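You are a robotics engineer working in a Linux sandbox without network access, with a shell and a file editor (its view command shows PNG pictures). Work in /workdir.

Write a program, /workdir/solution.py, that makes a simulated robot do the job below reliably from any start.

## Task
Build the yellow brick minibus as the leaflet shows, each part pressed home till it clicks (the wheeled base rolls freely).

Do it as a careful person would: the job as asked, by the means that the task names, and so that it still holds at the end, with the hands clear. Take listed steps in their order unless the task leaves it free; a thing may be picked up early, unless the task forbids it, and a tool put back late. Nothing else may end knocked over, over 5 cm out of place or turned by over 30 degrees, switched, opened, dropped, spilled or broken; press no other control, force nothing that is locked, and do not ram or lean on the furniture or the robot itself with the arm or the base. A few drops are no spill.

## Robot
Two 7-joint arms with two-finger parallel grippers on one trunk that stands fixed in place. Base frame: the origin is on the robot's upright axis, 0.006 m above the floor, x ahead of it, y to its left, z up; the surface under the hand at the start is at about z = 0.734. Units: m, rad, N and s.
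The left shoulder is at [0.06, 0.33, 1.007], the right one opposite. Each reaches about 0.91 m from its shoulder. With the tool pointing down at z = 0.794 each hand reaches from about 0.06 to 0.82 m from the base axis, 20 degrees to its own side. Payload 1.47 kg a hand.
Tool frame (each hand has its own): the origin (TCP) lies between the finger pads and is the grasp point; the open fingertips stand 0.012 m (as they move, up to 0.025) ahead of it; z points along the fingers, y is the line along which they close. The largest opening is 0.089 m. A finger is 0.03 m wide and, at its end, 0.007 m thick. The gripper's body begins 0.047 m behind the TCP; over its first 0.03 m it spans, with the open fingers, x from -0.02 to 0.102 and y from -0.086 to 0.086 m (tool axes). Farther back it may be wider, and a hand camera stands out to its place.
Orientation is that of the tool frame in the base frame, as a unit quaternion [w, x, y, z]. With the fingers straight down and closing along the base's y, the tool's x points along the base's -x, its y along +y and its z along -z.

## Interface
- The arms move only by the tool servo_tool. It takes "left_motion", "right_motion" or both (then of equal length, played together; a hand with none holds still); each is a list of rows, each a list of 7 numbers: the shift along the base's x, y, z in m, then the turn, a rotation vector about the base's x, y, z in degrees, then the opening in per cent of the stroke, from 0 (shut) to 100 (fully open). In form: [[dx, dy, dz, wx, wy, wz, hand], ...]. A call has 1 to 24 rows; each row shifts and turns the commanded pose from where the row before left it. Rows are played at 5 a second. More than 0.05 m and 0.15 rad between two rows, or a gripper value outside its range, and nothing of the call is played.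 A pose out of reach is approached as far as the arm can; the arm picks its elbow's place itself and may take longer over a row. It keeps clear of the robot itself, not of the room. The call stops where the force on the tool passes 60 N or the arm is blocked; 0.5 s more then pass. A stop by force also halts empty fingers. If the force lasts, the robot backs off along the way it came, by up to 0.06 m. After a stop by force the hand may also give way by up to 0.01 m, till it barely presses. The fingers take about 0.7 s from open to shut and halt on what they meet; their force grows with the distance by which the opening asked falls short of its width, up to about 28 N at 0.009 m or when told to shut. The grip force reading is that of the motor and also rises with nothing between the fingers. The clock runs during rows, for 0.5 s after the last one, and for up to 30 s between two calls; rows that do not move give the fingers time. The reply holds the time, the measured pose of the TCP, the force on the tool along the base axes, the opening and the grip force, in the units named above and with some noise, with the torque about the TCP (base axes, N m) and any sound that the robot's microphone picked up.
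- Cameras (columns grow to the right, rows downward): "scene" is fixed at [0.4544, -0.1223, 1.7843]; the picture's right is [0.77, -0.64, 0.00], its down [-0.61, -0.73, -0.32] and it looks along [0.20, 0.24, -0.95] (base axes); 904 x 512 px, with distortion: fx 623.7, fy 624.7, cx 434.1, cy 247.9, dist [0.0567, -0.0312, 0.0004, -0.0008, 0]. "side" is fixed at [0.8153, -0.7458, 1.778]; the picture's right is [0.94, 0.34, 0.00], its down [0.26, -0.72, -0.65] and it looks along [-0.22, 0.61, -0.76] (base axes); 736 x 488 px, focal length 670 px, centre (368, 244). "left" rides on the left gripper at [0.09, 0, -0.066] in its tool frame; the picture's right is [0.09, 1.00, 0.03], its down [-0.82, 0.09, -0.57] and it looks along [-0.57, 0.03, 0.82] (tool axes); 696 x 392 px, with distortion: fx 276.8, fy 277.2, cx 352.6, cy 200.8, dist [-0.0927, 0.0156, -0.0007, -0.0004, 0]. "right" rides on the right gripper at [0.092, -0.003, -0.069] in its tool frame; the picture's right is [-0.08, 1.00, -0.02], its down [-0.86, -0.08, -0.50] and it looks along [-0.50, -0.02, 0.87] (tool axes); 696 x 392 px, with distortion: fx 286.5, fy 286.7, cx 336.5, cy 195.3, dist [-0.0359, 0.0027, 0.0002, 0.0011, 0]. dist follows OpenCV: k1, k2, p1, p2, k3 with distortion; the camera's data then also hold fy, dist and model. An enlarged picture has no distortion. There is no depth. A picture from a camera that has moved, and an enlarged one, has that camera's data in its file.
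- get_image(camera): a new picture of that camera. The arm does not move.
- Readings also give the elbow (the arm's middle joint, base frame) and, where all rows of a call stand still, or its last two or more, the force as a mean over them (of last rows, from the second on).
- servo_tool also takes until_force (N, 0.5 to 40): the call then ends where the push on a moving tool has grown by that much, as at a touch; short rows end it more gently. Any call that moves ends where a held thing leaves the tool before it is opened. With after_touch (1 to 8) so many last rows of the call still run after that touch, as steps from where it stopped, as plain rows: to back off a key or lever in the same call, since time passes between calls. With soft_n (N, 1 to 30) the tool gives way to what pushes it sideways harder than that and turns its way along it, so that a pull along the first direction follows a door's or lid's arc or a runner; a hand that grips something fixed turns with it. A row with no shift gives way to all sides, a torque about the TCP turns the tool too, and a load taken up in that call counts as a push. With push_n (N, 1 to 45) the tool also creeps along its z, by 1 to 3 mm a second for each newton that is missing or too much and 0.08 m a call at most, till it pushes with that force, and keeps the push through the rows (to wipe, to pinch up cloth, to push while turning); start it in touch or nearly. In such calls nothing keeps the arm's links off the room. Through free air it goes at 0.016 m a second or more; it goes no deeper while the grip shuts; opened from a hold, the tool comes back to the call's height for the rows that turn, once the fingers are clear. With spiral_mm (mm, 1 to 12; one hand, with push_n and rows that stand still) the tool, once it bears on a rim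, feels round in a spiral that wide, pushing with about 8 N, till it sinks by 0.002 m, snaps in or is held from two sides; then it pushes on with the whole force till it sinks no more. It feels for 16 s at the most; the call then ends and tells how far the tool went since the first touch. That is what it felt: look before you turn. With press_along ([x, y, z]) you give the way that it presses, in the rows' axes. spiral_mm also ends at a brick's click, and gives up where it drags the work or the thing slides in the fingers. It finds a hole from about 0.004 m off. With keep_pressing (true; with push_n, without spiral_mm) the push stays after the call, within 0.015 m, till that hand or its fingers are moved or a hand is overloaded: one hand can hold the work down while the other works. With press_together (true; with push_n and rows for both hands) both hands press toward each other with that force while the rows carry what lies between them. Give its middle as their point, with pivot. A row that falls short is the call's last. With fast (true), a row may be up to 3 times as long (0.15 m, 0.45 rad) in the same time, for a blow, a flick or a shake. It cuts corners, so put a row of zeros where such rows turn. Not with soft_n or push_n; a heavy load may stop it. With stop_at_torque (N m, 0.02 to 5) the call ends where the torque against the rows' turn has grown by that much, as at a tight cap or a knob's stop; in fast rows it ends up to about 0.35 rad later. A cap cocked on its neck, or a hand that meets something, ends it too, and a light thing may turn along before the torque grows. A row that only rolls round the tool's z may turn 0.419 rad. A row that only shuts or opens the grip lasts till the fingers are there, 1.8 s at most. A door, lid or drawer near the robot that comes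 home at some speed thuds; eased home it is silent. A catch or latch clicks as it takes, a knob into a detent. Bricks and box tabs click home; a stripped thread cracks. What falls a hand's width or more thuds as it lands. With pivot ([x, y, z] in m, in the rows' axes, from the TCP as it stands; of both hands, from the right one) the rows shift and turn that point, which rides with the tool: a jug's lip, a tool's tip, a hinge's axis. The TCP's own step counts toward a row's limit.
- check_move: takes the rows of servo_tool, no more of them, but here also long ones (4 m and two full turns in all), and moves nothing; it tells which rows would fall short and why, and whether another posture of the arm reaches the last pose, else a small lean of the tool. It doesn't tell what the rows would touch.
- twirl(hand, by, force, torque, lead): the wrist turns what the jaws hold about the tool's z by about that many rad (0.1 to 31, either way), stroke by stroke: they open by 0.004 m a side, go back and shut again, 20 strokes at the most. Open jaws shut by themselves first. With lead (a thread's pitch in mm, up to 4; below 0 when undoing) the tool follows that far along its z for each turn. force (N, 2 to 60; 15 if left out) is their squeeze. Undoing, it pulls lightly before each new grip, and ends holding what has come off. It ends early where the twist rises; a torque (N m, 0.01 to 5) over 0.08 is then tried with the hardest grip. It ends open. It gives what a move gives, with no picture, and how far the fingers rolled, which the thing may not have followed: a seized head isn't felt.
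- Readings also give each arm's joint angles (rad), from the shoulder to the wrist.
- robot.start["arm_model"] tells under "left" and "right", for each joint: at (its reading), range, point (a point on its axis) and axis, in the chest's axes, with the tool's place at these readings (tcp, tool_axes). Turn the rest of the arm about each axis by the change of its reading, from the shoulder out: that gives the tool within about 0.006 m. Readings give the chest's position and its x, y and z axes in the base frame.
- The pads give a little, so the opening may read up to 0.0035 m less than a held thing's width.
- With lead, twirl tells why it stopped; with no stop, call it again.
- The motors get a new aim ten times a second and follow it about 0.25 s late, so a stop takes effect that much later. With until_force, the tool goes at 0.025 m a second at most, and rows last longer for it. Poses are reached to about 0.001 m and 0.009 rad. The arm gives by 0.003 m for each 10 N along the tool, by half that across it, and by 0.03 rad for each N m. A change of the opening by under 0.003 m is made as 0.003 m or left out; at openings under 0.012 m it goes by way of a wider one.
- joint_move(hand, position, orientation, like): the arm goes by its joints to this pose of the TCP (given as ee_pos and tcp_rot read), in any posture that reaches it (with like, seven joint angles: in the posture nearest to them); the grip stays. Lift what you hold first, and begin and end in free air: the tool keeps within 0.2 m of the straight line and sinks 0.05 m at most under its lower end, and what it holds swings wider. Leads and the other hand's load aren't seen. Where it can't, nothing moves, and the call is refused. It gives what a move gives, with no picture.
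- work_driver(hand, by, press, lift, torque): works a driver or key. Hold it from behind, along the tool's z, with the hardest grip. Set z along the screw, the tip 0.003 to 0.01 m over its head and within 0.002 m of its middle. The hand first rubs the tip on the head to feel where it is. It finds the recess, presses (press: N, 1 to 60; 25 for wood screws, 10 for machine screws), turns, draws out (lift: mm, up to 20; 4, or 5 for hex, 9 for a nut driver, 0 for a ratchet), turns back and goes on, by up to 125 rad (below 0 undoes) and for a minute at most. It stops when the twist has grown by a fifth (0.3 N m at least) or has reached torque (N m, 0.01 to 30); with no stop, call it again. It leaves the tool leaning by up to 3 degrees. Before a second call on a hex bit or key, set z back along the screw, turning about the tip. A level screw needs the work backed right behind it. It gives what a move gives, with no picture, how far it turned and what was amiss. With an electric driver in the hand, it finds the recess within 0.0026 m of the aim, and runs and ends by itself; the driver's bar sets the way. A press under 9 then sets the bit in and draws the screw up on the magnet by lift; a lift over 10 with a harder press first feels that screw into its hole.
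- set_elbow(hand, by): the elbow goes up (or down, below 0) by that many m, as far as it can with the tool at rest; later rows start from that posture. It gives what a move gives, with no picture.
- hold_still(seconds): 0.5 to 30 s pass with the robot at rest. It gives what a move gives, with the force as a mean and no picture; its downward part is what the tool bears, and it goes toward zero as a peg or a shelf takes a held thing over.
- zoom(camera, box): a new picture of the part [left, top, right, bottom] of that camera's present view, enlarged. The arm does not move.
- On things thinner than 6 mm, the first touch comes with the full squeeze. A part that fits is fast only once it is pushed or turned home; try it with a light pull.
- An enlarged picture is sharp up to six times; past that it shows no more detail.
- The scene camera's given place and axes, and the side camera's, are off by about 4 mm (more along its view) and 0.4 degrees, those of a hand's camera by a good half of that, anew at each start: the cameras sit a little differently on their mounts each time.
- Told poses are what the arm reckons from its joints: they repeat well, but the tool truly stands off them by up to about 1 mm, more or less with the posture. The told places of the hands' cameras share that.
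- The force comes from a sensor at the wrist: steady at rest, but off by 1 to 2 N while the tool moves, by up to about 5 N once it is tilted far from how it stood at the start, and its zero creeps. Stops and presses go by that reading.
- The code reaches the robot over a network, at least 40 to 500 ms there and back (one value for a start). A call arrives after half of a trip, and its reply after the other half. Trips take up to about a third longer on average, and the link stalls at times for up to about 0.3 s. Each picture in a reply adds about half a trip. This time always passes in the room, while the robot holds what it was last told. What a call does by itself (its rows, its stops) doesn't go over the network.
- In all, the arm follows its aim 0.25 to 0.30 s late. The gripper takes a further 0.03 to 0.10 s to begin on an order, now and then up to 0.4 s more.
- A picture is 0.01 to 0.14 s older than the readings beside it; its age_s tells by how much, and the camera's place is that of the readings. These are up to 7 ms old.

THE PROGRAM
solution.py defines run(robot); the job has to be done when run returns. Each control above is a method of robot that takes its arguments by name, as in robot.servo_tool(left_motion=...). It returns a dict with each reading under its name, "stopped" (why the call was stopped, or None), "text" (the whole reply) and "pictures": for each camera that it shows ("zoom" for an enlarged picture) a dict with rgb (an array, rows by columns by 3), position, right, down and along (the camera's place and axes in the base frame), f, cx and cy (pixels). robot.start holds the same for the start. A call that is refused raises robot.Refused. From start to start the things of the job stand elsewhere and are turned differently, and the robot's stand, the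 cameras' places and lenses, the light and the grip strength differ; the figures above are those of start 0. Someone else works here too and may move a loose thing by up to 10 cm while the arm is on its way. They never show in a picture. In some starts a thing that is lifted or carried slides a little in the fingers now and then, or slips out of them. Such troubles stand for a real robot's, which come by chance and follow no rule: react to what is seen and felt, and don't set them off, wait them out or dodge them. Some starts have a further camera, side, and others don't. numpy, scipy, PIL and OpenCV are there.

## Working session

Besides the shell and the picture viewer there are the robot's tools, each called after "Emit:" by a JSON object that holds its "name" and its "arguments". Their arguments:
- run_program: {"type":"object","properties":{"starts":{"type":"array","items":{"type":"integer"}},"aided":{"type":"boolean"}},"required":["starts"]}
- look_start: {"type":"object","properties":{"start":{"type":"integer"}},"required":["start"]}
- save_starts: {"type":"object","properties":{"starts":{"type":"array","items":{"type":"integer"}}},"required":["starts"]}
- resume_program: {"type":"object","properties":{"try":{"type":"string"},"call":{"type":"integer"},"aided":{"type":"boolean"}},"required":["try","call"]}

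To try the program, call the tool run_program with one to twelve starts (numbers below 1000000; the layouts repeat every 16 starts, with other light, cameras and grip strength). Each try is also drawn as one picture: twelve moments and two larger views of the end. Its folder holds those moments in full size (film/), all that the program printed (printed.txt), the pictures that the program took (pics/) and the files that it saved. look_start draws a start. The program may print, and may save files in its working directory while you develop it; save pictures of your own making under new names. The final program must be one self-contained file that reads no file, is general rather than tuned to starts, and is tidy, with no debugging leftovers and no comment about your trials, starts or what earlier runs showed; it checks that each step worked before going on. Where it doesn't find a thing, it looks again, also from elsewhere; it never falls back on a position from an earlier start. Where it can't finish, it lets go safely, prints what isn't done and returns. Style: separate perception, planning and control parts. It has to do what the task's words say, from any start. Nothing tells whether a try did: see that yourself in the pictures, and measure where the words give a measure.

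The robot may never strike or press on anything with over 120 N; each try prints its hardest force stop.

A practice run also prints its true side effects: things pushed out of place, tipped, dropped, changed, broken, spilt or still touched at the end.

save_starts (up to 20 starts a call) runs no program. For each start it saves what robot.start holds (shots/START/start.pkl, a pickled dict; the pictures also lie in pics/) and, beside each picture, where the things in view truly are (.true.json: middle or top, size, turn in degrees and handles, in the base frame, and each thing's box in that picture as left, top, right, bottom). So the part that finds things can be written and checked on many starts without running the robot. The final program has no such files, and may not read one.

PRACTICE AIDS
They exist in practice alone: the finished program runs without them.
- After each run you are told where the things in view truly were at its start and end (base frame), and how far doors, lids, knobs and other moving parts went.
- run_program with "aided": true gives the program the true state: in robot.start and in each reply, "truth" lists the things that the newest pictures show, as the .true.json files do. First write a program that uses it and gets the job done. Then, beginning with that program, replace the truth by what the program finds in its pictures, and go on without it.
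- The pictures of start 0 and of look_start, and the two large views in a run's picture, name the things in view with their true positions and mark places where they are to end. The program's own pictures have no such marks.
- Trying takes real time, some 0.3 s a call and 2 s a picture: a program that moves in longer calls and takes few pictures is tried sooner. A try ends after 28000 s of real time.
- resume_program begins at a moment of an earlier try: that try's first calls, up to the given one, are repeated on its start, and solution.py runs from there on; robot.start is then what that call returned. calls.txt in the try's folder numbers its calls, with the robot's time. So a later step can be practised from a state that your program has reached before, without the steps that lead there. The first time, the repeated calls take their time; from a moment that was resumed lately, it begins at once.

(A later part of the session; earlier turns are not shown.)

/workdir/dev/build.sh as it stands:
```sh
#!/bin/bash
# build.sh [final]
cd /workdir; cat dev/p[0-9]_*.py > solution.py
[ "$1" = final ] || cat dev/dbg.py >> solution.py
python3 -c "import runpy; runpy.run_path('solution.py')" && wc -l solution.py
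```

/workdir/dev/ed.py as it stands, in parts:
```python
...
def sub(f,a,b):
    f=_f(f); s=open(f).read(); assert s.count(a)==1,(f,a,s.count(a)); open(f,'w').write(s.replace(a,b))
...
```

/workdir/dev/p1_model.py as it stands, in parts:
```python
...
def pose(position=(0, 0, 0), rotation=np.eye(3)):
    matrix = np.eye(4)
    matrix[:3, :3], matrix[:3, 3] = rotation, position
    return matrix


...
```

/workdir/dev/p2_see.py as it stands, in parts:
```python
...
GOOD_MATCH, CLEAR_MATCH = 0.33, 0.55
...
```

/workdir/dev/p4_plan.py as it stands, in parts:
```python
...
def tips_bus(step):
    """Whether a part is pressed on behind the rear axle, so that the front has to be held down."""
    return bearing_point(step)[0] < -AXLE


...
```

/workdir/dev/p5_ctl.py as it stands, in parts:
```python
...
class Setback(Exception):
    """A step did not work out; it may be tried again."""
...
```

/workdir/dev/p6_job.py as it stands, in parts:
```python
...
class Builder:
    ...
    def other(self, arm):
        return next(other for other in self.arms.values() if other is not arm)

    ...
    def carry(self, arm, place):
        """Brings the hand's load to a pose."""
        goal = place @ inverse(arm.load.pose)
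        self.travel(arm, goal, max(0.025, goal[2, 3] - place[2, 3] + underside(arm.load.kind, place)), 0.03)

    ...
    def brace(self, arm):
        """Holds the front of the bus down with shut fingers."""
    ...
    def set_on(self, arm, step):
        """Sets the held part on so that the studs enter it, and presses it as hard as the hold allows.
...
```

```bash
cd /workdir; cat dev/p5_ctl.py; cat dev/dbg.py
```

```text
# ======================================================================================
# Control
# ======================================================================================

class Setback(Exception):
    """A step did not work out; it may be tried again."""


class Link:
    """Calls the robot, keeps its latest readings, and counts the parts that clicked and did not pop."""

    def __init__(self, robot):
        self.robot, self.start, self.readings = robot, robot.start, robot.start
        self.clicks = 0

    def call(self, name, **arguments):
        try:
            reply = getattr(self.robot, name)(**arguments)
        except self.robot.Refused as refusal:
            raise Setback(f"the robot refused {name}: {refusal}") from refusal
        sounds = str(reply.get("heard", ""))
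        self.clicks += sounds.count("click") - sounds.count("pop")
        if "left_ee_pos" in reply:
            self.readings = reply
        return reply


class Camera:
    def __init__(self, link, name):
        self.link, self.name = link, name
        self.lens = link.start["pictures"][name]
        self.size = np.array(self.lens["rgb"].shape[1::-1])
        self.mount = np.eye(4)
        self.told = Picture(self.lens, self.mount).told

    def pixels(self, points):
        """Where points show in the camera's own picture, with its distortion."""
        local = apply(inverse(self.told @ self.mount), points)
        flat = np.clip(local[:, :2] / np.maximum(local[:, 2:], 1e-3), -1.7, 1.7)
        k1, k2 = self.lens.get("dist", (0, 0))[:2]
        square = np.minimum((flat ** 2).sum(1, keepdims=True), 2.5)
        return flat * (1 + k1 * square + k2 * square ** 2) * self.lens["f"] + [self.lens["cx"], self.lens["cy"]]

    def shoot(self, low=(0, 0), high=(np.inf, np.inf)):
        low = np.clip(low, 0, self.size - 40)
        box = np.r_[low, np.clip(high, low + 40, self.size)]
        reply = self.link.call("zoom", camera=self.name, box=[int(v) for v in box])
        return Picture(reply["pictures"]["zoom"], self.mount)

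    def look_at(self, points):
        pixels = self.pixels(points)
        return self.shoot(pixels.min(0), pixels.max(0))

    def cover(self, points):
        """Overlapping enlarged pictures, sharp enough to show studs, that hold all these points."""
        pixels = self.pixels(points)
        pixels = pixels[((pixels > 0) & (pixels < self.size)).all(1)]
        if not len(pixels):
            return [self.shoot()]
        scale = self.lens["f"] / length(points.mean(0) - self.told[:3, 3])
        tile, rim = self.size * scale / (1.2 / MM), 0.045 * scale
        extent = np.ptp(pixels, axis=0) + 1
        pace = extent / np.ceil(extent / (tile - 2 * rim))
        middles = pixels.min(0) + (np.unique((pixels - pixels.min(0)) // pace, axis=0) + 0.5) * pace
        return [self.shoot(middle - tile / 2, middle + tile / 2) for middle in np.clip(middles, tile / 2, self.size - tile / 2)]


class Arm:
    """One arm with its gripper and camera. Its load is what it holds, placed in the tool frame."""

    def __init__(self, link, side):
        self.link, self.side = link, side
        self.shoulder = np.add(link.start["chest position"], link.start["arm_model"][side]["point"][0])
        self.camera = Camera(link, side)
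        self.bracket = inverse(self.tool) @ self.camera.told
        self.aim, self.tare = self.tool, np.zeros(6)
        self.opening = STROKE
        self.load = None
        self.parked = False

    def reading(self, name):
        return self.link.readings[f"{self.side}_{name}"]

    @property
    def tool(self):
        w, x, y, z = self.reading("tcp_rot")
        return pose(self.reading("ee_pos"), Rotation.from_quat([x, y, z, w]).as_matrix())

    @property
    def wrench(self):
        """The force and the torque on the tool, counted from before its last touch."""
        return np.r_[self.reading("force"), self.reading("wrist_torque")] - self.tare

    @property
    def width(self):
        return float(np.clip(self.reading("grip_width"), 0, STROKE))

    @property
    def screens(self):
        return finger_screens(self.tool, self.width)

    def look_at(self, points):
        self.camera.told = self.tool @ self.bracket
        return self.camera.look_at(points)

    def play(self, steps, **options):
        """Plays (shift, turn) steps; tells whether the robot ended them early."""
        rows = []
        for step in np.array(steps, float):
            rows.append([*step[:3].tolist(), *(step[3:] / DEG).tolist(), float(min(100, 100 * self.opening / STROKE))])
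            self.aim = pose(self.aim[:3, 3] + step[:3], turn(step[3:]) @ self.aim[:3, :3])
        for first in range(0, len(rows), 24):
            reply = self.link.call("servo_tool", **{f"{self.side}_motion": rows[first:first + 24]}, **options)
            if reply["stopped"]:
                self.aim = self.tool
            if self.load and self.width < 0.01:
                name, self.load = self.load.kind.name, None
                raise Setback(f"the {name} slipped out of the fingers")
            if reply["stopped"]:
                return True
        return False

    def move(self, goal, stride=0.04, **options):
        self.parked = False
        path = [self.tool] + plan_path(self.shoulder, self.tool, goal, stride)
        stopped = self.play([difference(before, after) for before, after in zip(path, path[1:])], **options)
        self.aim = self.tool
        return stopped

    def relax(self):
        """Takes the load off the arm where it stands."""
        self.play([difference(self.aim, self.tool) / 3] * 3)

    def feel(self, goal, force=3.0, stride=2 * MM):
        """Goes slowly toward a pose; tells whether it met something."""
        self.tare = self.tare + self.wrench
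        return self.move(goal, stride, until_force=force)

    def grip(self, opening):
        self.opening = opening
        self.play([np.zeros(6)])

    def let_go(self, gap):
        """Opens the fingers by this much on each side and draws them up."""
        self.load = None
        self.grip(min(STROKE, self.width + 2 * gap))
        self.move(raised(self.tool, 0.055), 0.015)

    def park(self):
        """Folds the arm out of the scene camera's way, elbow up."""
        if not self.parked:
            outward = turn(Z * 0.45 * np.sign(self.shoulder[1])) @ X
            goal = hand_down(self.shoulder, self.shoulder + 0.29 * outward + 0.013 * Z)
            x, y, z, w = Rotation.from_matrix(goal[:3, :3]).as_quat().tolist()
            try:
                self.link.call("joint_move", hand=self.side, position=goal[:3, 3].tolist(),
                               orientation=[w, x, y, z], like=[-0.45, -0.7, 0, 2.35, 0, 1.0, 0])
            except Setback:
                self.move(goal)
            self.parked = True

    def stroke(self, depth):
        """A step that adds to a downward push. The arm bends outward under it, so it also aims inward."""
        outward = turn(Z * bearing(self.shoulder, self.tool[:3, 3])) @ X
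        return depth * np.r_[-Z - 0.42 * outward, 0.06 * DEG / MM * np.cross(Z, outward)]

    def press(self, point, most, clicks):
        """Presses straight down on a point up to this force or count of clicks, then takes the load off.

        Each stroke also steers against drift, side force and torque.
        """
        start = self.tool
        lever = point - start[:3, 3]
        for _ in range(20):
            force, torque = np.split(self.wrench, 2)
            missing = most - force[2]
            if self.link.clicks >= clicks or missing < 1.5 or start[2, 3] - self.tool[2, 3] > STUD_HEIGHT + 2 * MM:
                break
            error = difference(self.tool, start) + np.r_[0.6 * MM * force, 0.015 * (torque - np.cross(lever, force))]
            limit = np.array([2 * MM, 2 * MM, 0] + [1 * DEG] * 3)
            self.play([self.stroke(np.clip(0.6 * MM * missing, 1.5 * MM, 4 * MM)) + np.clip(0.7 * error, -limit, limit)])
        self.relax()


def difference(before, after):
    """The shift and the turn, in base axes, from one pose to another."""
    return np.r_[after[:3, 3] - before[:3, 3], turn_vector(after[:3, :3] @ before[:3, :3].T)]


def levelled(place):
    """A pose turned by the least that makes its most upright axis plumb."""
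    column = np.abs(place[2, :3]).argmax()
    axis = place[:3, column] * np.sign(place[2, column])
    return pose(place[:3, 3], turn(unit(np.cross(axis, Z)) * np.arccos(min(1.0, axis[2]))) @ place[:3, :3])


def around(place, radius, height=0.02):
    return place + grid(span(radius, radius), span(radius, radius), [-height, height])




# ---------------- development wrapper ----------------
import pickle, time as _time, traceback
np.set_printoptions(precision=2, suppress=True, linewidth=220)
_S = dict(n=0, t=0, log=[], fits=[], states={}, depth=0, truth=None)
def _tw(T):
    v = to_twist(T); return f'{(v[:3]*1000).round(2)}{(v[3:]/DEG).round(2)}'
def _ps(T): return f'{(T[:3,3]*1000).round(1)} h{heading(T)/DEG:.1f} t{np.degrees(np.arccos(min(1,abs(T[2,2])))):.1f}'
def _p(*a): print(f"{_S['n']:3d} {_S['t']:5.0f}", *a)
class _Rec:
    def __init__(s, r): s.r = r; s.start = r.start; s.Refused = r.Refused
    def __getattr__(s, name):
        def call(**k):
            _S['n'] += 1
            try: rep = getattr(s.r, name)(**k)
            except s.r.Refused as e:
                _p('REFUSED', name, e); _S['log'].append((name, k, str(e))); raise
            _S['t'] = rep.get('time_s', _S['t'])
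            for c in rep.get('pictures', {}).values(): c['n'] = _S['n']
            _S['log'].append((name, k, {a: ({c: {x: y for x, y in d.items() if x != 'rgb'} for c, d in b.items()} if a == 'pictures' else b) for a, b in rep.items()}))
            ex = [l for l in rep['text'].split('\n') if l.startswith('heard') or 'first touch' in l]
            st = rep.get('stopped')
            if ex or st and 'as much as was asked' not in st: _p('   !', ex, st)
            return rep
        return call
def _wrap(owner, name, after=None, before=None):
    g = globals(); f = g[name] if owner is None else getattr(owner, name)
    def w(*a, **k):
        if before: before(*a, **k)
        r = f(*a, **k)
        if after: after(r, *a, **k)
        return r
    if owner is None: g[name] = w
    else: setattr(owner, name, w)
_wrap(Picture, '__init__', lambda r, s, d, m: setattr(s, 'n', d.get('n', 0)))
_wrap(Setback, '__init__', lambda r, s, *a: _p('SETBACK', *a))
def _a(r, pics, kinds, *a, **k):
    _p('  detect', [f'{t.kind.name[:9]} {t.quality:.2f}' + '' * 0 + ('' if t.upright else ' LYING') for t in r])
    for p in pics: _S['fits'].append((p.n, p.pose, [(t.kind.name, t.pose, t.quality) for t in r]))
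_wrap(None, 'detect', _a)
for _f in ('follow_bus',): _wrap(None, _f, lambda r, p, steps, *a, **k: (_S['fits'].append((p.n, p.pose, [([LEAFLET.index(s) for s in steps], *r)])), _S.update(qb=r[1])))
_wrap(None, 'follow_held', lambda r, p, kind, *a, **k: (_S['fits'].append((p.n, p.pose, [(kind.name, *r)])), _S.update(qh=r[1])))
_wrap(None, 'solve_mount', lambda r, s: _p('  mount', _tw(r[0]), 'base', _ps(r[1]), 'misfit', round(r[2], 2), len(s)))
_wrap(None, 'plan_pick', lambda r, *a, **k: _p('  pick', r and f'{r.side} cost {r.cost:.1f} direct {r.direct} w {r.grasp.width*1000:.0f} open {r.opening*1000:.0f} at {_ps(r.thing.pose)} grasp {_ps(r.grasp.tool)}'))
def _o(v): return f'{(v[:3]*1000).round(2)}{(v[3:]/DEG).round(1)}'
def _a(r, b, arm, step, *a, **k):
    _p(f"  sight q {_S['qh']:.2f} {_S['qb']:.2f} off", _o(seat_offset(step, b.world.bus, arm.tool @ arm.load.pose)), 'dheld', _o(difference(_S['held'], arm.load.pose)), 'bus', _ps(b.world.bus), 'F', arm.wrench[:3])
_wrap(Builder, 'sight', _a, lambda b, arm, *a: _S.update(held=arm.load.pose))
_wrap(None, 'track_seated', lambda r, p, step, bus, *a: (_S['fits'].append((p.n, p.pose, [(step.kind.name, *r)])), _p(f"  SEATED q {r[1]:.2f} {_S['qb']:.2f}", _o(seat_offset(step, bus, r[0])), 'bus', _ps(bus))))
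_wrap(Arm, 'press', lambda r, *a, **k: _S.update(pr=None), lambda s, point, most, c: (_S.update(pr=s.tool), _p('  PRESS', most)))
_wrap(Arm, 'play', lambda r, s, steps, **k: _S.get('pr') is not None and _p('     press', (np.sum(steps, 0) / ([MM]*3+[DEG]*3)).round(1), (difference(_S['pr'], s.tool) / ([MM]*3+[DEG]*3)).round(1), s.wrench))
def _snap(b):
    w = b.world
    _S['states'][_S['n']] = dict(table=w.table, bus=w.bus, built=len(w.built), loose=[(t.kind.name, t.pose) for t in w.loose], trays=[(t.pose, t.half) for t in w.trays],
        leaflet=[(s.normals, s.offsets) for s in w.leaflet], bare=w.bare, room=w.room, scene=b.scene.mount, arms={k: (a.camera.mount, a.opening, a.parked, a.bracket) for k, a in b.arms.items()})
def _restore(b):
    s = _S['resume']['state']; w = b.world; K = {st.kind.name: st.kind for st in LEAFLET}
    w.table, w.bus, w.built, w.bare, w.room, b.scene.mount = s['table'], s['bus'], LEAFLET[:s['built']], s['bare'], s['room'], s['scene']
    w.loose = [Thing(K[n], p) for n, p in s['loose']]; w.trays = [Tray(*t) for t in s['trays']]; w.leaflet = [Solid(*t) for t in s['leaflet']]
    b.link.clicks = s['built']
    for k, a in b.arms.items(): a.camera.mount, a.opening, a.parked, a.bracket = s['arms'][k][:4]; a.aim = a.tool
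_prep = Builder.prepare
Builder.prepare = lambda b: _restore(b) if _S.get('resume', {}).get('state') else _prep(b)
_wrap(Builder, 'build', None, lambda b, step: (_snap(b), _p('STEP', LEAFLET.index(step), step.title)))
_wrap(Builder, 'take', lambda r, b, pick: _p('  took w', round(b.arms[pick.side].width*1000, 1), 'err', _tw(inverse(pick.tool) @ b.arms[pick.side].tool), 'F', b.arms[pick.side].wrench[:3]))
_wrap(Builder, 'brace', lambda r, b, arm: _p('  braced', _S['qb'], _tw(inverse(plan_brace(b.world, arm.shoulder)) @ arm.tool), arm.wrench[:3]))
_wrap(None, 'find_bus', lambda r, *a, **k: _p('  find_bus', r[1], r[0] is not None and _ps(r[0])))
_run = run
def run(robot):
    t = _time.time(); c = _time.process_time(); rec = _Rec(robot)
    if 'resume' in _S:
        R = _S['resume']; rec.start = {**R['start'], **robot.start, 'pictures': R['start']['pictures']}
    try: globals().get('experiment', _run)(rec)
    except Exception: print(traceback.format_exc()[-900:])
    pickle.dump(({k: v for k, v in robot.start.items()}, _S['log'], _S['fits'], _S['states']), open('log.pkl', 'wb'))
    robot.get_image(camera='scene')
    print('real', round(_time.time() - t), 'cpu', round(_time.process_time() - c))
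    print(' ' * 2600)
```

```bash
cd /workdir; cat dev/p6_job.py
```

```text
# ======================================================================================
# The job
# ======================================================================================

NUDGES = 0.6 * MM * np.array([0 * X, 0 * X, 0 * X, X, Y, -X, -Y, 0 * X])


class Builder:
    def __init__(self, robot):
        self.link = Link(robot)
        self.world = World()
        self.scene = Camera(self.link, "scene")
        self.arms = {side: Arm(self.link, side) for side in ("left", "right")}
        self.shoulders = {side: arm.shoulder for side, arm in self.arms.items()}
        self.failed_grasps = []
        self.helper = None

    # ---- getting about

    def other(self, arm):
        return next(other for other in self.arms.values() if other is not arm)

    def travel(self, arm, goal, below=0.025, stride=0.04):
        """Goes to a pose over everything on the way; `below` is how far hand or load hang under the TCP."""
        if not self.helper:
            self.park(self.other(arm))
        start = arm.tool
        safe = self.world.skyline(start[:3, 3], goal[:3, 3]) + below + 0.012
        stops = [raised(start, safe - start[2, 3])] if start[2, 3] < safe - 3 * MM else []
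        stops += [raised(goal, safe - goal[2, 3])] if goal[2, 3] < safe - 3 * MM else []
        for stop in stops + [goal]:
            arm.move(stop, stride)
            if length(arm.tool[:3, 3] - stop[:3, 3]) > 0.01:
                raise Setback(f"the {arm.side} arm stopped on its way")

    def park(self, arm):
        if not arm.parked:
            lift = self.world.table + 0.22 - arm.tool[2, 3]
            if lift > 0:
                arm.move(raised(arm.tool, lift))
            arm.park()

    # ---- looking

    def survey(self, align=False):
        """Maps the table and finds the bus and the parts with the scene camera."""
        world = self.world
        for arm in self.arms.values():
            self.park(arm)
        if align:
            seen, quality = follow_bus(self.scene.look_at(around(world.bus[:3, 3], 0.12)), world.built, world.bus)
            shift = world.bus[:3, 3] - seen[:3, 3]
            if quality > GOOD_MATCH and length(shift) < 0.03:
                self.scene.mount = inverse(self.scene.told) @ pose(shift) @ self.scene.told @ self.scene.mount
        overview = self.scene.shoot()
        world.trays = TableMap(overview, world.table + 0.75 * TRAY_RIM).trays()
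        middles = np.array([tray.pose[:2, 3] for tray in world.trays] + ([] if world.bus is None else [world.bus[:2, 3]]))
        low, high = middles.min(0) - 0.23, middles.max(0) + 0.23
        pictures = self.scene.cover(grid(*map(np.linspace, low, high), [world.table]))
        bus, quality = None, 0.0
        if world.bus is not None:
            bus, quality = follow_bus(max(pictures, key=lambda p: p.margin(world.bus[:3, 3])), world.built, world.bus)
        if quality < CLEAR_MATCH:
            bus, quality = max((bus, quality), find_bus(pictures, world.built, low, high, world.floor_at), key=lambda r: r[1])
        if quality < GOOD_MATCH:
            raise Setback("the bus is nowhere to be seen")
        world.bus = levelled(bus)
        wanted, world.loose = world.wanted(), []
        for thing in detect(pictures, list(dict.fromkeys(wanted)), low, high, world.floor_at, known=[Thing(BASE, world.bus)]):
            if thing.kind in wanted:
                wanted.remove(thing.kind)
                world.loose.append(Thing(thing.kind, levelled(thing.pose)))
        table_map = TableMap(overview, world.table)
        world.bare, world.room = table_map.bare_places(world.trays, world.bus[:3, 3])
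        world.leaflet = table_map.leaflet(world.trays, world.bus[:3, 3])

    def close_look(self, arm, thing, radius):
        """Looks at a thing and its neighbours with the hand's camera; gives the thing as seen now."""
        world = self.world
        picture = arm.look_at(around(thing.position, radius))
        kinds = [BASE] if thing.kind is BASE else list(dict.fromkeys(world.wanted()))
        known = [] if thing.kind is BASE else [Thing(BASE, world.bus)]
        middle = thing.position[:2]
        found = detect([picture], kinds, middle - radius - 0.02, middle + radius + 0.02, world.floor_at, arm.screens, known)
        found = [other for other in found if np.abs(other.position[:2] - middle).max() < radius and other.quality > 0.45
                 and (picture.margin(apply(other.pose, shape_of(other.kind).points)) > 0).mean() > 0.95]
        for other in found:
            other.pose = levelled(other.pose)
        same = [other for other in found if other.kind is thing.kind
                and not any(old is not thing and length(old.position - other.position) < 0.012 for old in world.loose)]
        if not same:
            return None
        seen = min(same, key=lambda other: length(other.position - thing.position))
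        if thing.kind is not BASE:
            world.loose = found + [old for old in world.loose
                                   if old is not thing and not any(overlap(old, other) for other in found)]
        return seen

    def calibrate(self, arm):
        """Finds how the hand's camera sits on its bracket, from several views of the base."""
        world = self.world
        sightings = []
        for angle, lean, height in ((0, 0, 0.09), (-75, 0, 0.07), (0, 32, 0.09), (75, 0, 0.07), (20, -18, 0.08)):
            goal = hand_down(arm.shoulder, world.bus[:3, 3] + height * Z, angle * DEG, lean * DEG)
            goal[:2, 3] -= 0.08 * goal[:2, 2]
            self.travel(arm, goal)
            picture = arm.look_at(apply(world.bus, 1.25 * shape_of(BASE).points))
            place, quality = track_bus(picture, (), world.bus, arm.screens)
            if quality > GOOD_MATCH:
                sightings.append((picture.told, inverse(picture.pose) @ place))
        if len(sightings) < 4:
            raise Setback("the base was lost from view")
        mount, bus, misfit = solve_mount(sightings)
        if misfit > 3:
            raise Setback("the views of the base disagree")
        arm.camera.mount, world.bus = mount, levelled(bus)
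        world.table = bus[2, 3] + PLATE / 2 - DECK

    # ---- handling

    def approach(self, things, step=None):
        """Brings a hand over one of these things and settles, from close by, how to take it."""
        world = self.world
        pick = plan_pick(world, things, self.shoulders, step, self.failed_grasps)
        for _ in range(5):
            if pick is None:
                raise Setback(f"the {things[0].kind.name} is out of reach")
            arm = self.arms[pick.side]
            arm.opening = STROKE
            hover = raised(pick.tool, 0.07)
            self.travel(arm, hover)
            seen = self.close_look(arm, pick.thing, 0.085) or self.close_look(arm, pick.thing, 0.15)
            if seen is None:
                raise Setback(f"the {pick.thing.kind.name} is not where it was")
            pick = plan_pick(world, [seen], self.shoulders, step, self.failed_grasps)
            if pick and pick.side == arm.side:
                change = difference(hover, raised(pick.tool, 0.07))
                if length(change[:3]) < 0.025 and length(change[3:]) < 20 * DEG:
                    return pick
        raise Setback(f"no steady view of the {things[0].kind.name}")

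    def take(self, pick):
        """Shuts the fingers on a thing; gives the arm that holds it."""
        arm = self.arms[pick.side]
        arm.opening = pick.opening
        arm.move(raised(pick.tool, 0.05), 0.008)
        arm.feel(raised(pick.tool, 5 * MM), 5, 5 * MM) or arm.feel(pick.tool, 5, 2.5 * MM)
        if length(arm.tool[:3, 3] - pick.tool[:3, 3]) < 3 * MM:
            arm.grip(0)
            if abs(arm.width - pick.grasp.width) < 4 * MM:
                self.world.loose = [thing for thing in self.world.loose if thing is not pick.thing]
                arm.load = Thing(pick.thing.kind, inverse(arm.tool) @ pick.thing.pose)
                return arm
            arm.grip(pick.opening)
        self.failed_grasps.append(pick.tool)
        arm.move(raised(arm.tool, 0.06), 0.02)
        raise Setback(f"the fingers did not get hold of the {pick.thing.kind.name}")

    def carry(self, arm, place):
        """Brings the hand's load to a pose."""
        goal = place @ inverse(arm.load.pose)
        self.travel(arm, goal, max(0.025, goal[2, 3] - place[2, 3] + underside(arm.load.kind, place)), 0.03)

    def put_down(self, arm, place):
        """Carries the hand's load to a pose on the table and lets go of it; gives where it stands."""
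        self.carry(arm, raised(place, 0.02))
        arm.feel(raised(place, -0.012) @ inverse(arm.load.pose))
        place = levelled(arm.tool @ arm.load.pose)
        arm.let_go(0.01)
        return place

    def set_aside(self, arm, takers):
        """Puts the part in the hand down where these arms can take it anew."""
        world, kind, part = self.world, arm.load.kind, levelled(arm.tool @ arm.load.pose)
        spot = plan_free_spot(world, [taker.shoulder for taker in takers], part[:3, 3])
        swing = turn(Z * (bearing(arm.shoulder, spot) - heading(arm.tool)))
        thing = Thing(kind, self.put_down(arm, pose([*spot, world.table + underside(kind, part)], swing @ part[:3, :3])))
        world.loose.append(thing)
        return thing

    def prepare(self):
        """Sets the base down in easy reach and calibrates the cameras on it."""
        world = self.world
        self.survey()
        pick = self.approach([Thing(BASE, world.bus)])
        world.bus = pick.thing.pose
        world.table = world.bus[2, 3] + PLATE / 2 - DECK
        arm = self.take(pick)
        spot = np.r_[plan_work_spot(world, self.shoulders), world.bus[2, 3]]
        places = [pose(spot, turn(Z * angle * DEG)) for angle in (90, -90)]
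        world.bus = self.put_down(arm, min(places, key=lambda p: strain(arm.shoulder, p @ inverse(arm.load.pose))))
        for each in sorted(self.arms.values(), key=lambda each: each is not arm):
            self.calibrate(each)
        self.survey(align=True)
        first = next(step for step in LEAFLET if tips_bus(step))
        pick = plan_pick(world, [thing for thing in world.loose if thing.kind is first.kind], self.shoulders)
        if not is_at_rear(world, self.shoulders[pick.side]):
            world.bus = world.bus @ BASE.likenesses[1]

    def see_bus(self, picture, screens, slack=1.0):
        bus, quality = follow_bus(picture, self.world.built, self.world.bus, screens, slack)
        if quality < 0.4:
            raise Setback("the bus is not where it was")
        self.world.bus = bus

    def brace(self, arm):
        """Holds the front of the bus down with shut fingers."""
        world = self.world
        self.helper, arm.opening = arm, 0
        self.travel(arm, raised(plan_brace(world, arm.shoulder), 0.025))
        self.see_bus(arm.look_at(apply(world.bus, 1.1 * bus_shape(world.built).points)), arm.screens)
        goal = plan_brace(world, arm.shoulder)
        arm.move(raised(goal, 8 * MM), 0.01)
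        if not arm.feel(raised(goal, -6 * MM)) or abs(arm.tool[2, 3] - goal[2, 3]) > 5 * MM:
            raise Setback("the fingers did not come to rest on the bus")
        arm.play([arm.stroke(2.5 * MM)] * 2)

    def end_brace(self):
        if self.helper:
            self.helper.relax()
            self.helper.move(raised(self.helper.tool, 0.03), 0.01)
            self.park(self.helper)
            self.helper = None

    def sight(self, arm, step, slack=0.3):
        """Measures the held part and the bus in one picture; gives the part's offset from its seat."""
        world, tool = self.world, arm.tool
        guess, seat = tool @ arm.load.pose, world.bus @ step.seat
        points = shape_of(step.kind).points
        picture = arm.look_at(np.vstack([apply(guess, 1.3 * points), apply(seat, 1.3 * points),
                                         around(seat[:3, 3] - step.kind.half[2] * Z, 0.03 + 0.03 * slack, 0.005)]))
        part, quality = follow_held(picture, step.kind, guess, tool, arm.width, arm.screens + bodies(world.built, world.bus))
        if quality < 0.4:
            raise Setback(f"the {step.kind.name} does not show in the hand")
        arm.load.pose = inverse(tool) @ part
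        self.see_bus(picture, arm.screens + [solid.moved(part) for solid in bulk_of(step.kind)], slack)
        return seat_offset(step, world.bus, part)

    def set_on(self, arm, step):
        """Sets the held part on so that the studs enter it, and presses it as hard as the hold allows.

        A part that stays on top of the studs is lifted and aimed anew: rubbing it would only roll the base.
        """
        world, clicks = self.world, self.link.clicks + 1

        def seating():
            plan = plan_seating(world, step, arm.shoulder, inverse(arm.load.pose), round(arm.width, 3))
            if plan.cost > 3 * REGRASP_COST:
                raise Setback(f"the {step.kind.name} sits badly in the fingers")
            return plan

        def goal(shift):
            return world.bus @ pose(shift) @ seat @ inverse(arm.load.pose)

        seat, sidestep = seating().seat, plan_sidestep(step, world.built)
        foot = (world.bus @ seat)[2, 3] - step.kind.half[2]
        clear = max(0.0, world.skyline(world.bus[:3, 3], world.bus[:3, 3]) - foot) + 0.015
        self.carry(arm, world.bus @ pose(sidestep + clear * Z) @ seat)
        if length(self.sight(arm, step, 1.0)[:2] - sidestep[:2]) > 2 * MM:
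            seating()
            arm.move(goal(sidestep + (clear - 4 * MM) * Z))
        if arm.feel(goal(sidestep + (STUD_HEIGHT + 5 * MM) * Z), 4, 5 * MM):
            raise Setback(f"the {step.kind.name} met something on its way down")
        for nudge in NUDGES:
            force = seating().force
            arm.move(goal(nudge + (STUD_HEIGHT + 3 * MM) * Z))
            bus_came_along = self.sight(arm, step)[2] < STUD_HEIGHT
            arm.feel(goal(nudge - 6 * MM * bus_came_along * Z), 4, 1.5 * MM)
            if self.sight(arm, step)[2] < STUD_HEIGHT or bus_came_along or arm.width < THIN:
                arm.press(apply(world.bus, np.minimum(bearing_point(step), [AXLE - 4 * MM, 1, 1])), force, clicks)
            if self.link.clicks >= clicks or bus_came_along:
                break
            height = self.sight(arm, step)[2]
            if height < STUD_HEIGHT - (1.0 if arm.width < THIN else 0.4) * MM:
                break
            arm.load.pose = arm.load.pose @ pose((STUD_HEIGHT - min(height, 7 * MM)) * Z)
        else:
            raise Setback(f"the {step.kind.name} does not find its studs")
        arm.let_go(RELEASE_GAP)

    def inspect(self, arm, step):
        """Looks at a part on the bus; gives its offset from its seat, or None if it is not there."""
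        world = self.world
        others = tuple(other for other in world.built if other is not step)
        arm.grip(STROKE)
        picture = arm.look_at(apply(world.bus, 1.1 * bus_shape(others + (step,)).points))
        self.see_bus(picture, arm.screens + [solid.moved(world.bus @ step.seat) for solid in bulk_of(step.kind)])
        part, quality = track_seated(picture, step, world.bus, arm.screens + bodies(others, world.bus))
        return seat_offset(step, world.bus, part) if quality > GOOD_MATCH else None

    def press_home(self, arm, step, clicks):
        """Presses on a part that stands on its studs with the shut fingers."""
        if tips_bus(step) and not self.helper:
            self.brace(self.other(arm))
        goal = plan_thumb(self.world, step, arm.shoulder)
        arm.grip(0)
        self.travel(arm, raised(goal, 0.012))
        if not arm.feel(raised(goal, -4 * MM)):
            raise Setback(f"the fingers missed the {step.kind.name}")
        arm.press(apply(arm.tool, fingertip(0) * Z), 14 + 4.5 * len(bearing_studs(step)), clicks)
        arm.move(raised(arm.tool, 0.04), 0.015)

    def finish(self, arm, step):
        """Sees to it that a part that was set on has clicked and sits flush."""
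        world = self.world
        clicks = len(world.built) + 1
        for presses in range(4):
            offset = self.inspect(arm, step)
            if offset is None or length(offset[:2]) > 2.5 * MM:
                raise Setback(f"the {step.kind.name} is not on its studs")
            if offset[2] < 1.8 * MM and (self.link.clicks >= clicks or presses >= 2):
                world.built += (step,)
                return
            self.press_home(arm, step, max(clicks, self.link.clicks + 1))
        raise Setback(f"the {step.kind.name} does not go home")

    def fetch(self, step):
        """Takes a part for this step so that it can be set on; gives the arm that holds it."""
        world = self.world
        things = [thing for thing in world.loose if thing.kind is step.kind]
        if not things:
            raise Setback(f"no {step.kind.name} is to be seen")
        for _ in range(3):
            pick = self.approach(things, step)
            arm = self.take(pick)
            if pick.direct:
                return arm
            hand_over = tips_bus(step) and not is_at_rear(world, arm.shoulder)
            things = [self.set_aside(arm, self.arms.values() if hand_over else [arm])]
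        raise Setback(f"no good hold of the {step.kind.name}")

    def regroup(self):
        """Takes both hands off the bus, puts down what they hold, and looks at everything anew."""
        self.end_brace()
        for arm in self.arms.values():
            if arm.load:
                self.set_aside(arm, [arm])
        self.survey()

    def build(self, step):
        arm = self.fetch(step)
        if tips_bus(step):
            self.brace(self.other(arm))
        self.set_on(arm, step)
        self.finish(arm, step)
        self.end_brace()


def run(robot):
    builder = Builder(robot)
    builder.prepare()
    setbacks = 0
    while len(builder.world.built) < len(LEAFLET) and setbacks < 2:
        try:
            builder.build(LEAFLET[len(builder.world.built)])
        except Setback:
            setbacks += 1
            builder.regroup()
    for arm in builder.arms.values():
        builder.park(arm)
```

View /workdir/start0/pics/000_scene.png

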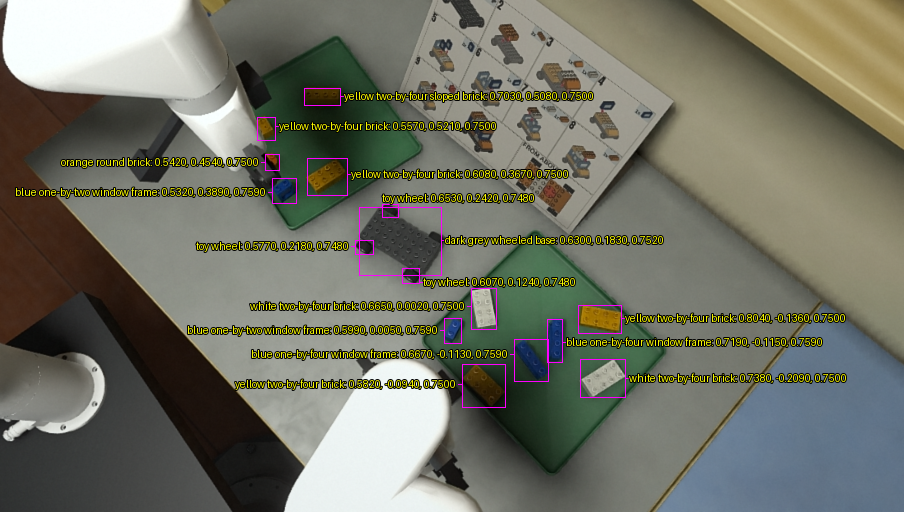

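```bash
cd /workdir; nproc; free -g; ls dev runs | head -100; cat dev/sm.py; cat dev/dist.py; cat dev/mkexp.py; python3 dev/sm.py 021 25
```

```text
2
               total        used        free      shared  buff/cache   available
Mem:               3           0           3           0           0           3
Swap:              0           0           0
dev:
build.sh
dbg.py
dist.py
e1.py
e2.py
ed.py
good_021.py
mkexp.py
mont.py
ov.py
p1_model.py
p2_see.py
p3_table.py
p4_plan.py
p5_ctl.py
p6_job.py
pr.sh
sm.py
sm.sh
t1.py
t2.py
t3.py
t4.py
t5.py
t6.py
t_lib.py
v0.py
x1.py
x2.py
x3.py
x4.py
x5.py
x6.py
x_lib.py

runs:
002_start0
003_start0
004_start0
005_start0
006_start0
007_start0
008_start0
009_start0
010_start0
011_start0
012_start5
012_start6
013_start18
013_start23
013_start27
014_start20
015_start20
016_start20
017_start20
017_start21
018_start20
019_start20
020_start20
020_start21
020_start22
020_start24
021_start21
021_start25
021_start26
021_start28
"""sm.py RUN [starts]: one line per step"""
import re,sys,glob
for d in sorted(glob.glob(f'/workdir/runs/{int(sys.argv[1]):03d}_start*')):
    if len(sys.argv)>2 and d.split('start')[-1] not in sys.argv[2:]: continue
    out=d.split('/')[-1]+':'; pk=''; F=0
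    for l in open(d+'/printed.txt').read().split('\n'):
        w=l.split(); br=[b.split() for b in re.findall(r'\[(.*?)\]',l)]
        if 'STEP' in l: out+=f' |S{w[3]}@{w[0]}'
        elif ' pick ' in l and len(w)>5: pk=w[3][0]+w[5]+('' if w[7]=='True' else '*')
        elif ' took ' in l: out+=f' {pk}/w{float(w[4]):.0f}'
        elif ' sight ' in l: out+='.'
        elif 'PRESS' in l: out+=f' P{float(w[-1]):.0f}'
        elif ' press ' in l and F: out+=f'={float(br[2][2]):.0f}'; F=0
        elif 'SEATED' in l: out+=f' g{float(br[0][2]):.1f}'+('' if float(w[4])>.5 else f'(q{w[4]})')
        elif ' ! ' in l:
            s=re.search(r"heard: ([^']*)",l); F='click' in l
            out+=(' C' if s and s[1]=='click' else f' <{s[1]}@{w[0]}>' if s else '')+('' if l.endswith('None') else f' <@{w[0]} {l[l.index("]")+2:][:75]}>')
        elif 'SETBACK' in l or 'REFUSED' in l or 'Error' in l or l.startswith('real') or l.startswith('Not'): out+=' {'+' '.join(w)[:100]+'}'
    print(out)
import re,sys,glob,numpy as np
for r in sys.argv[1:]:
  for d in sorted(glob.glob(f'/workdir/runs/{int(r):03d}_start*')):
    prev=None
    for l in open(d+'/printed.txt').read().split('\n'):
        br=[b.split() for b in re.findall(r'\[(.*?)\]',l)]; w=l.split()
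        if 'STEP' in l or ' took' in l: prev=None
        elif ' pick ' in l and br:
            p=np.array(br[0],float)
            if prev is not None and np.linalg.norm(p-prev)>(8 if int(w[0])>30 else 20): print(d[-11:],w[0],'moved',(p-prev).round())
            prev=p
        elif ' sight' in l:
            a,b=np.array(br[2],float),np.array(br[3],float)
            if np.linalg.norm(a)>2.5 or np.linalg.norm(b)>2 or float(w[4])<.55 or float(w[5])<.55: print(d[-11:],w[0],'dheld',a,b,w[4],w[5])
"""mkexp.py RUN:START CALL [expfile]: builds solution.py for resume_program with the state of that moment embedded"""
import sys,pickle,base64,zlib,glob,subprocess,numpy as np
p=sys.argv[1].split(':'); d=sorted(glob.glob(f'/workdir/runs/{int(p[0]):03d}_start{p[1]}'))[0]; n=int(sys.argv[2])
L=pickle.load(open(d+'/log.pkl','rb')); start=L[0]
for c in start['pictures'].values(): c['rgb']=np.zeros_like(c['rgb'])
state=L[3][min(k for k in L[3] if k>=n)] if len(L)>3 else None
fits=[f for f in L[2] if f[0]<=n][-6:]
blob=base64.b64encode(zlib.compress(pickle.dumps(dict(start=start,state=state,fits=fits,n=n)))).decode()
subprocess.run(['bash','/workdir/dev/build.sh'])
with open('/workdir/solution.py','a') as f:
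    f.write(f"import base64, zlib\n_S['resume'] = pickle.loads(zlib.decompress(base64.b64decode('{blob}')))\n")
    if len(sys.argv)>3: f.write(open(sys.argv[3]).read())
print(d.split('/')[-1],n)
021_start25: l0.0/w64 |S0@57 l0.6/w32... P31. g2.3 P50 C=25 g0.2 |S1@96 l3.5/w64... P26. g2.8 P50 C=25 g-0.1 |S2@132 r4.0/w64... P27. g0.3 P50 C=17 g0.3 |S3@171 r8.2/w64... P29. g2.8 P50 C=45 g0.1 |S4@212 r2.6/w64... P28 C=13 g-0.3 |S5@244 r3.1/w16... P14 C=7 g0.6 |S6@267 l3.4/w16... P14 C=7 g0.8 |S7@290 r1.8/w64... P28 C=7 g-0.2 |S8@313 l8.4*/w32 r3.6/w64 {337 661 SETBACK the left arm stopped on its way} |S8@357 r2.4/w64... P28 C=12 g-0.0 |S9@390 r6.6/w64... P28 C=1 g0.1 |S10@414 r4.6/w64... P28 C=7 g-0.1 |S11@436 l0.4/w32... P28 C=12 g-0.1 {real 1298 cpu 77}
```

```bash
cd /workdir/dev; cat ed.py; python3 - <<'E'
from ed import *
sub('p6','''        self.carry(arm, world.bus @ pose(sidestep + clear * Z) @ seat)
''','''        self.carry(arm, world.bus @ pose(sidestep + clear * Z) @ seat)
        if tips_bus(step):
            self.brace(self.other(arm))
''')
sub('p6','''        if tips_bus(step):
            self.brace(self.other(arm))
        self.set_on(arm, step)''','''        self.set_on(arm, step)''')
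sub('p6','''        if quality < 0.4:
            raise Setback(f"the {step.kind.name} does not show''','''        if quality < GOOD_MATCH:
            raise Setback(f"the {step.kind.name} does not show''')
sub('p6','14 + 4.5 * len','14 + 5 * len')
sub('p6','setbacks < 2','setbacks < 5')
E
cd ..; bash dev/build.sh
```

```text
def _f(f): return f if '/' in f else __import__('glob').glob(f'/workdir/dev/{f}*.py')[0]
def sub(f,a,b):
    f=_f(f); s=open(f).read(); assert s.count(a)==1,(f,a,s.count(a)); open(f,'w').write(s.replace(a,b))
def between(f,a,b,new):
    f=_f(f); s=open(f).read(); assert s.count(a)==1,(f,a,s.count(a)); i=s.index(a); j=s.index(b,i+1) if b else len(s); open(f,'w').write(s[:i]+new+s[j:])
1727 solution.py
```

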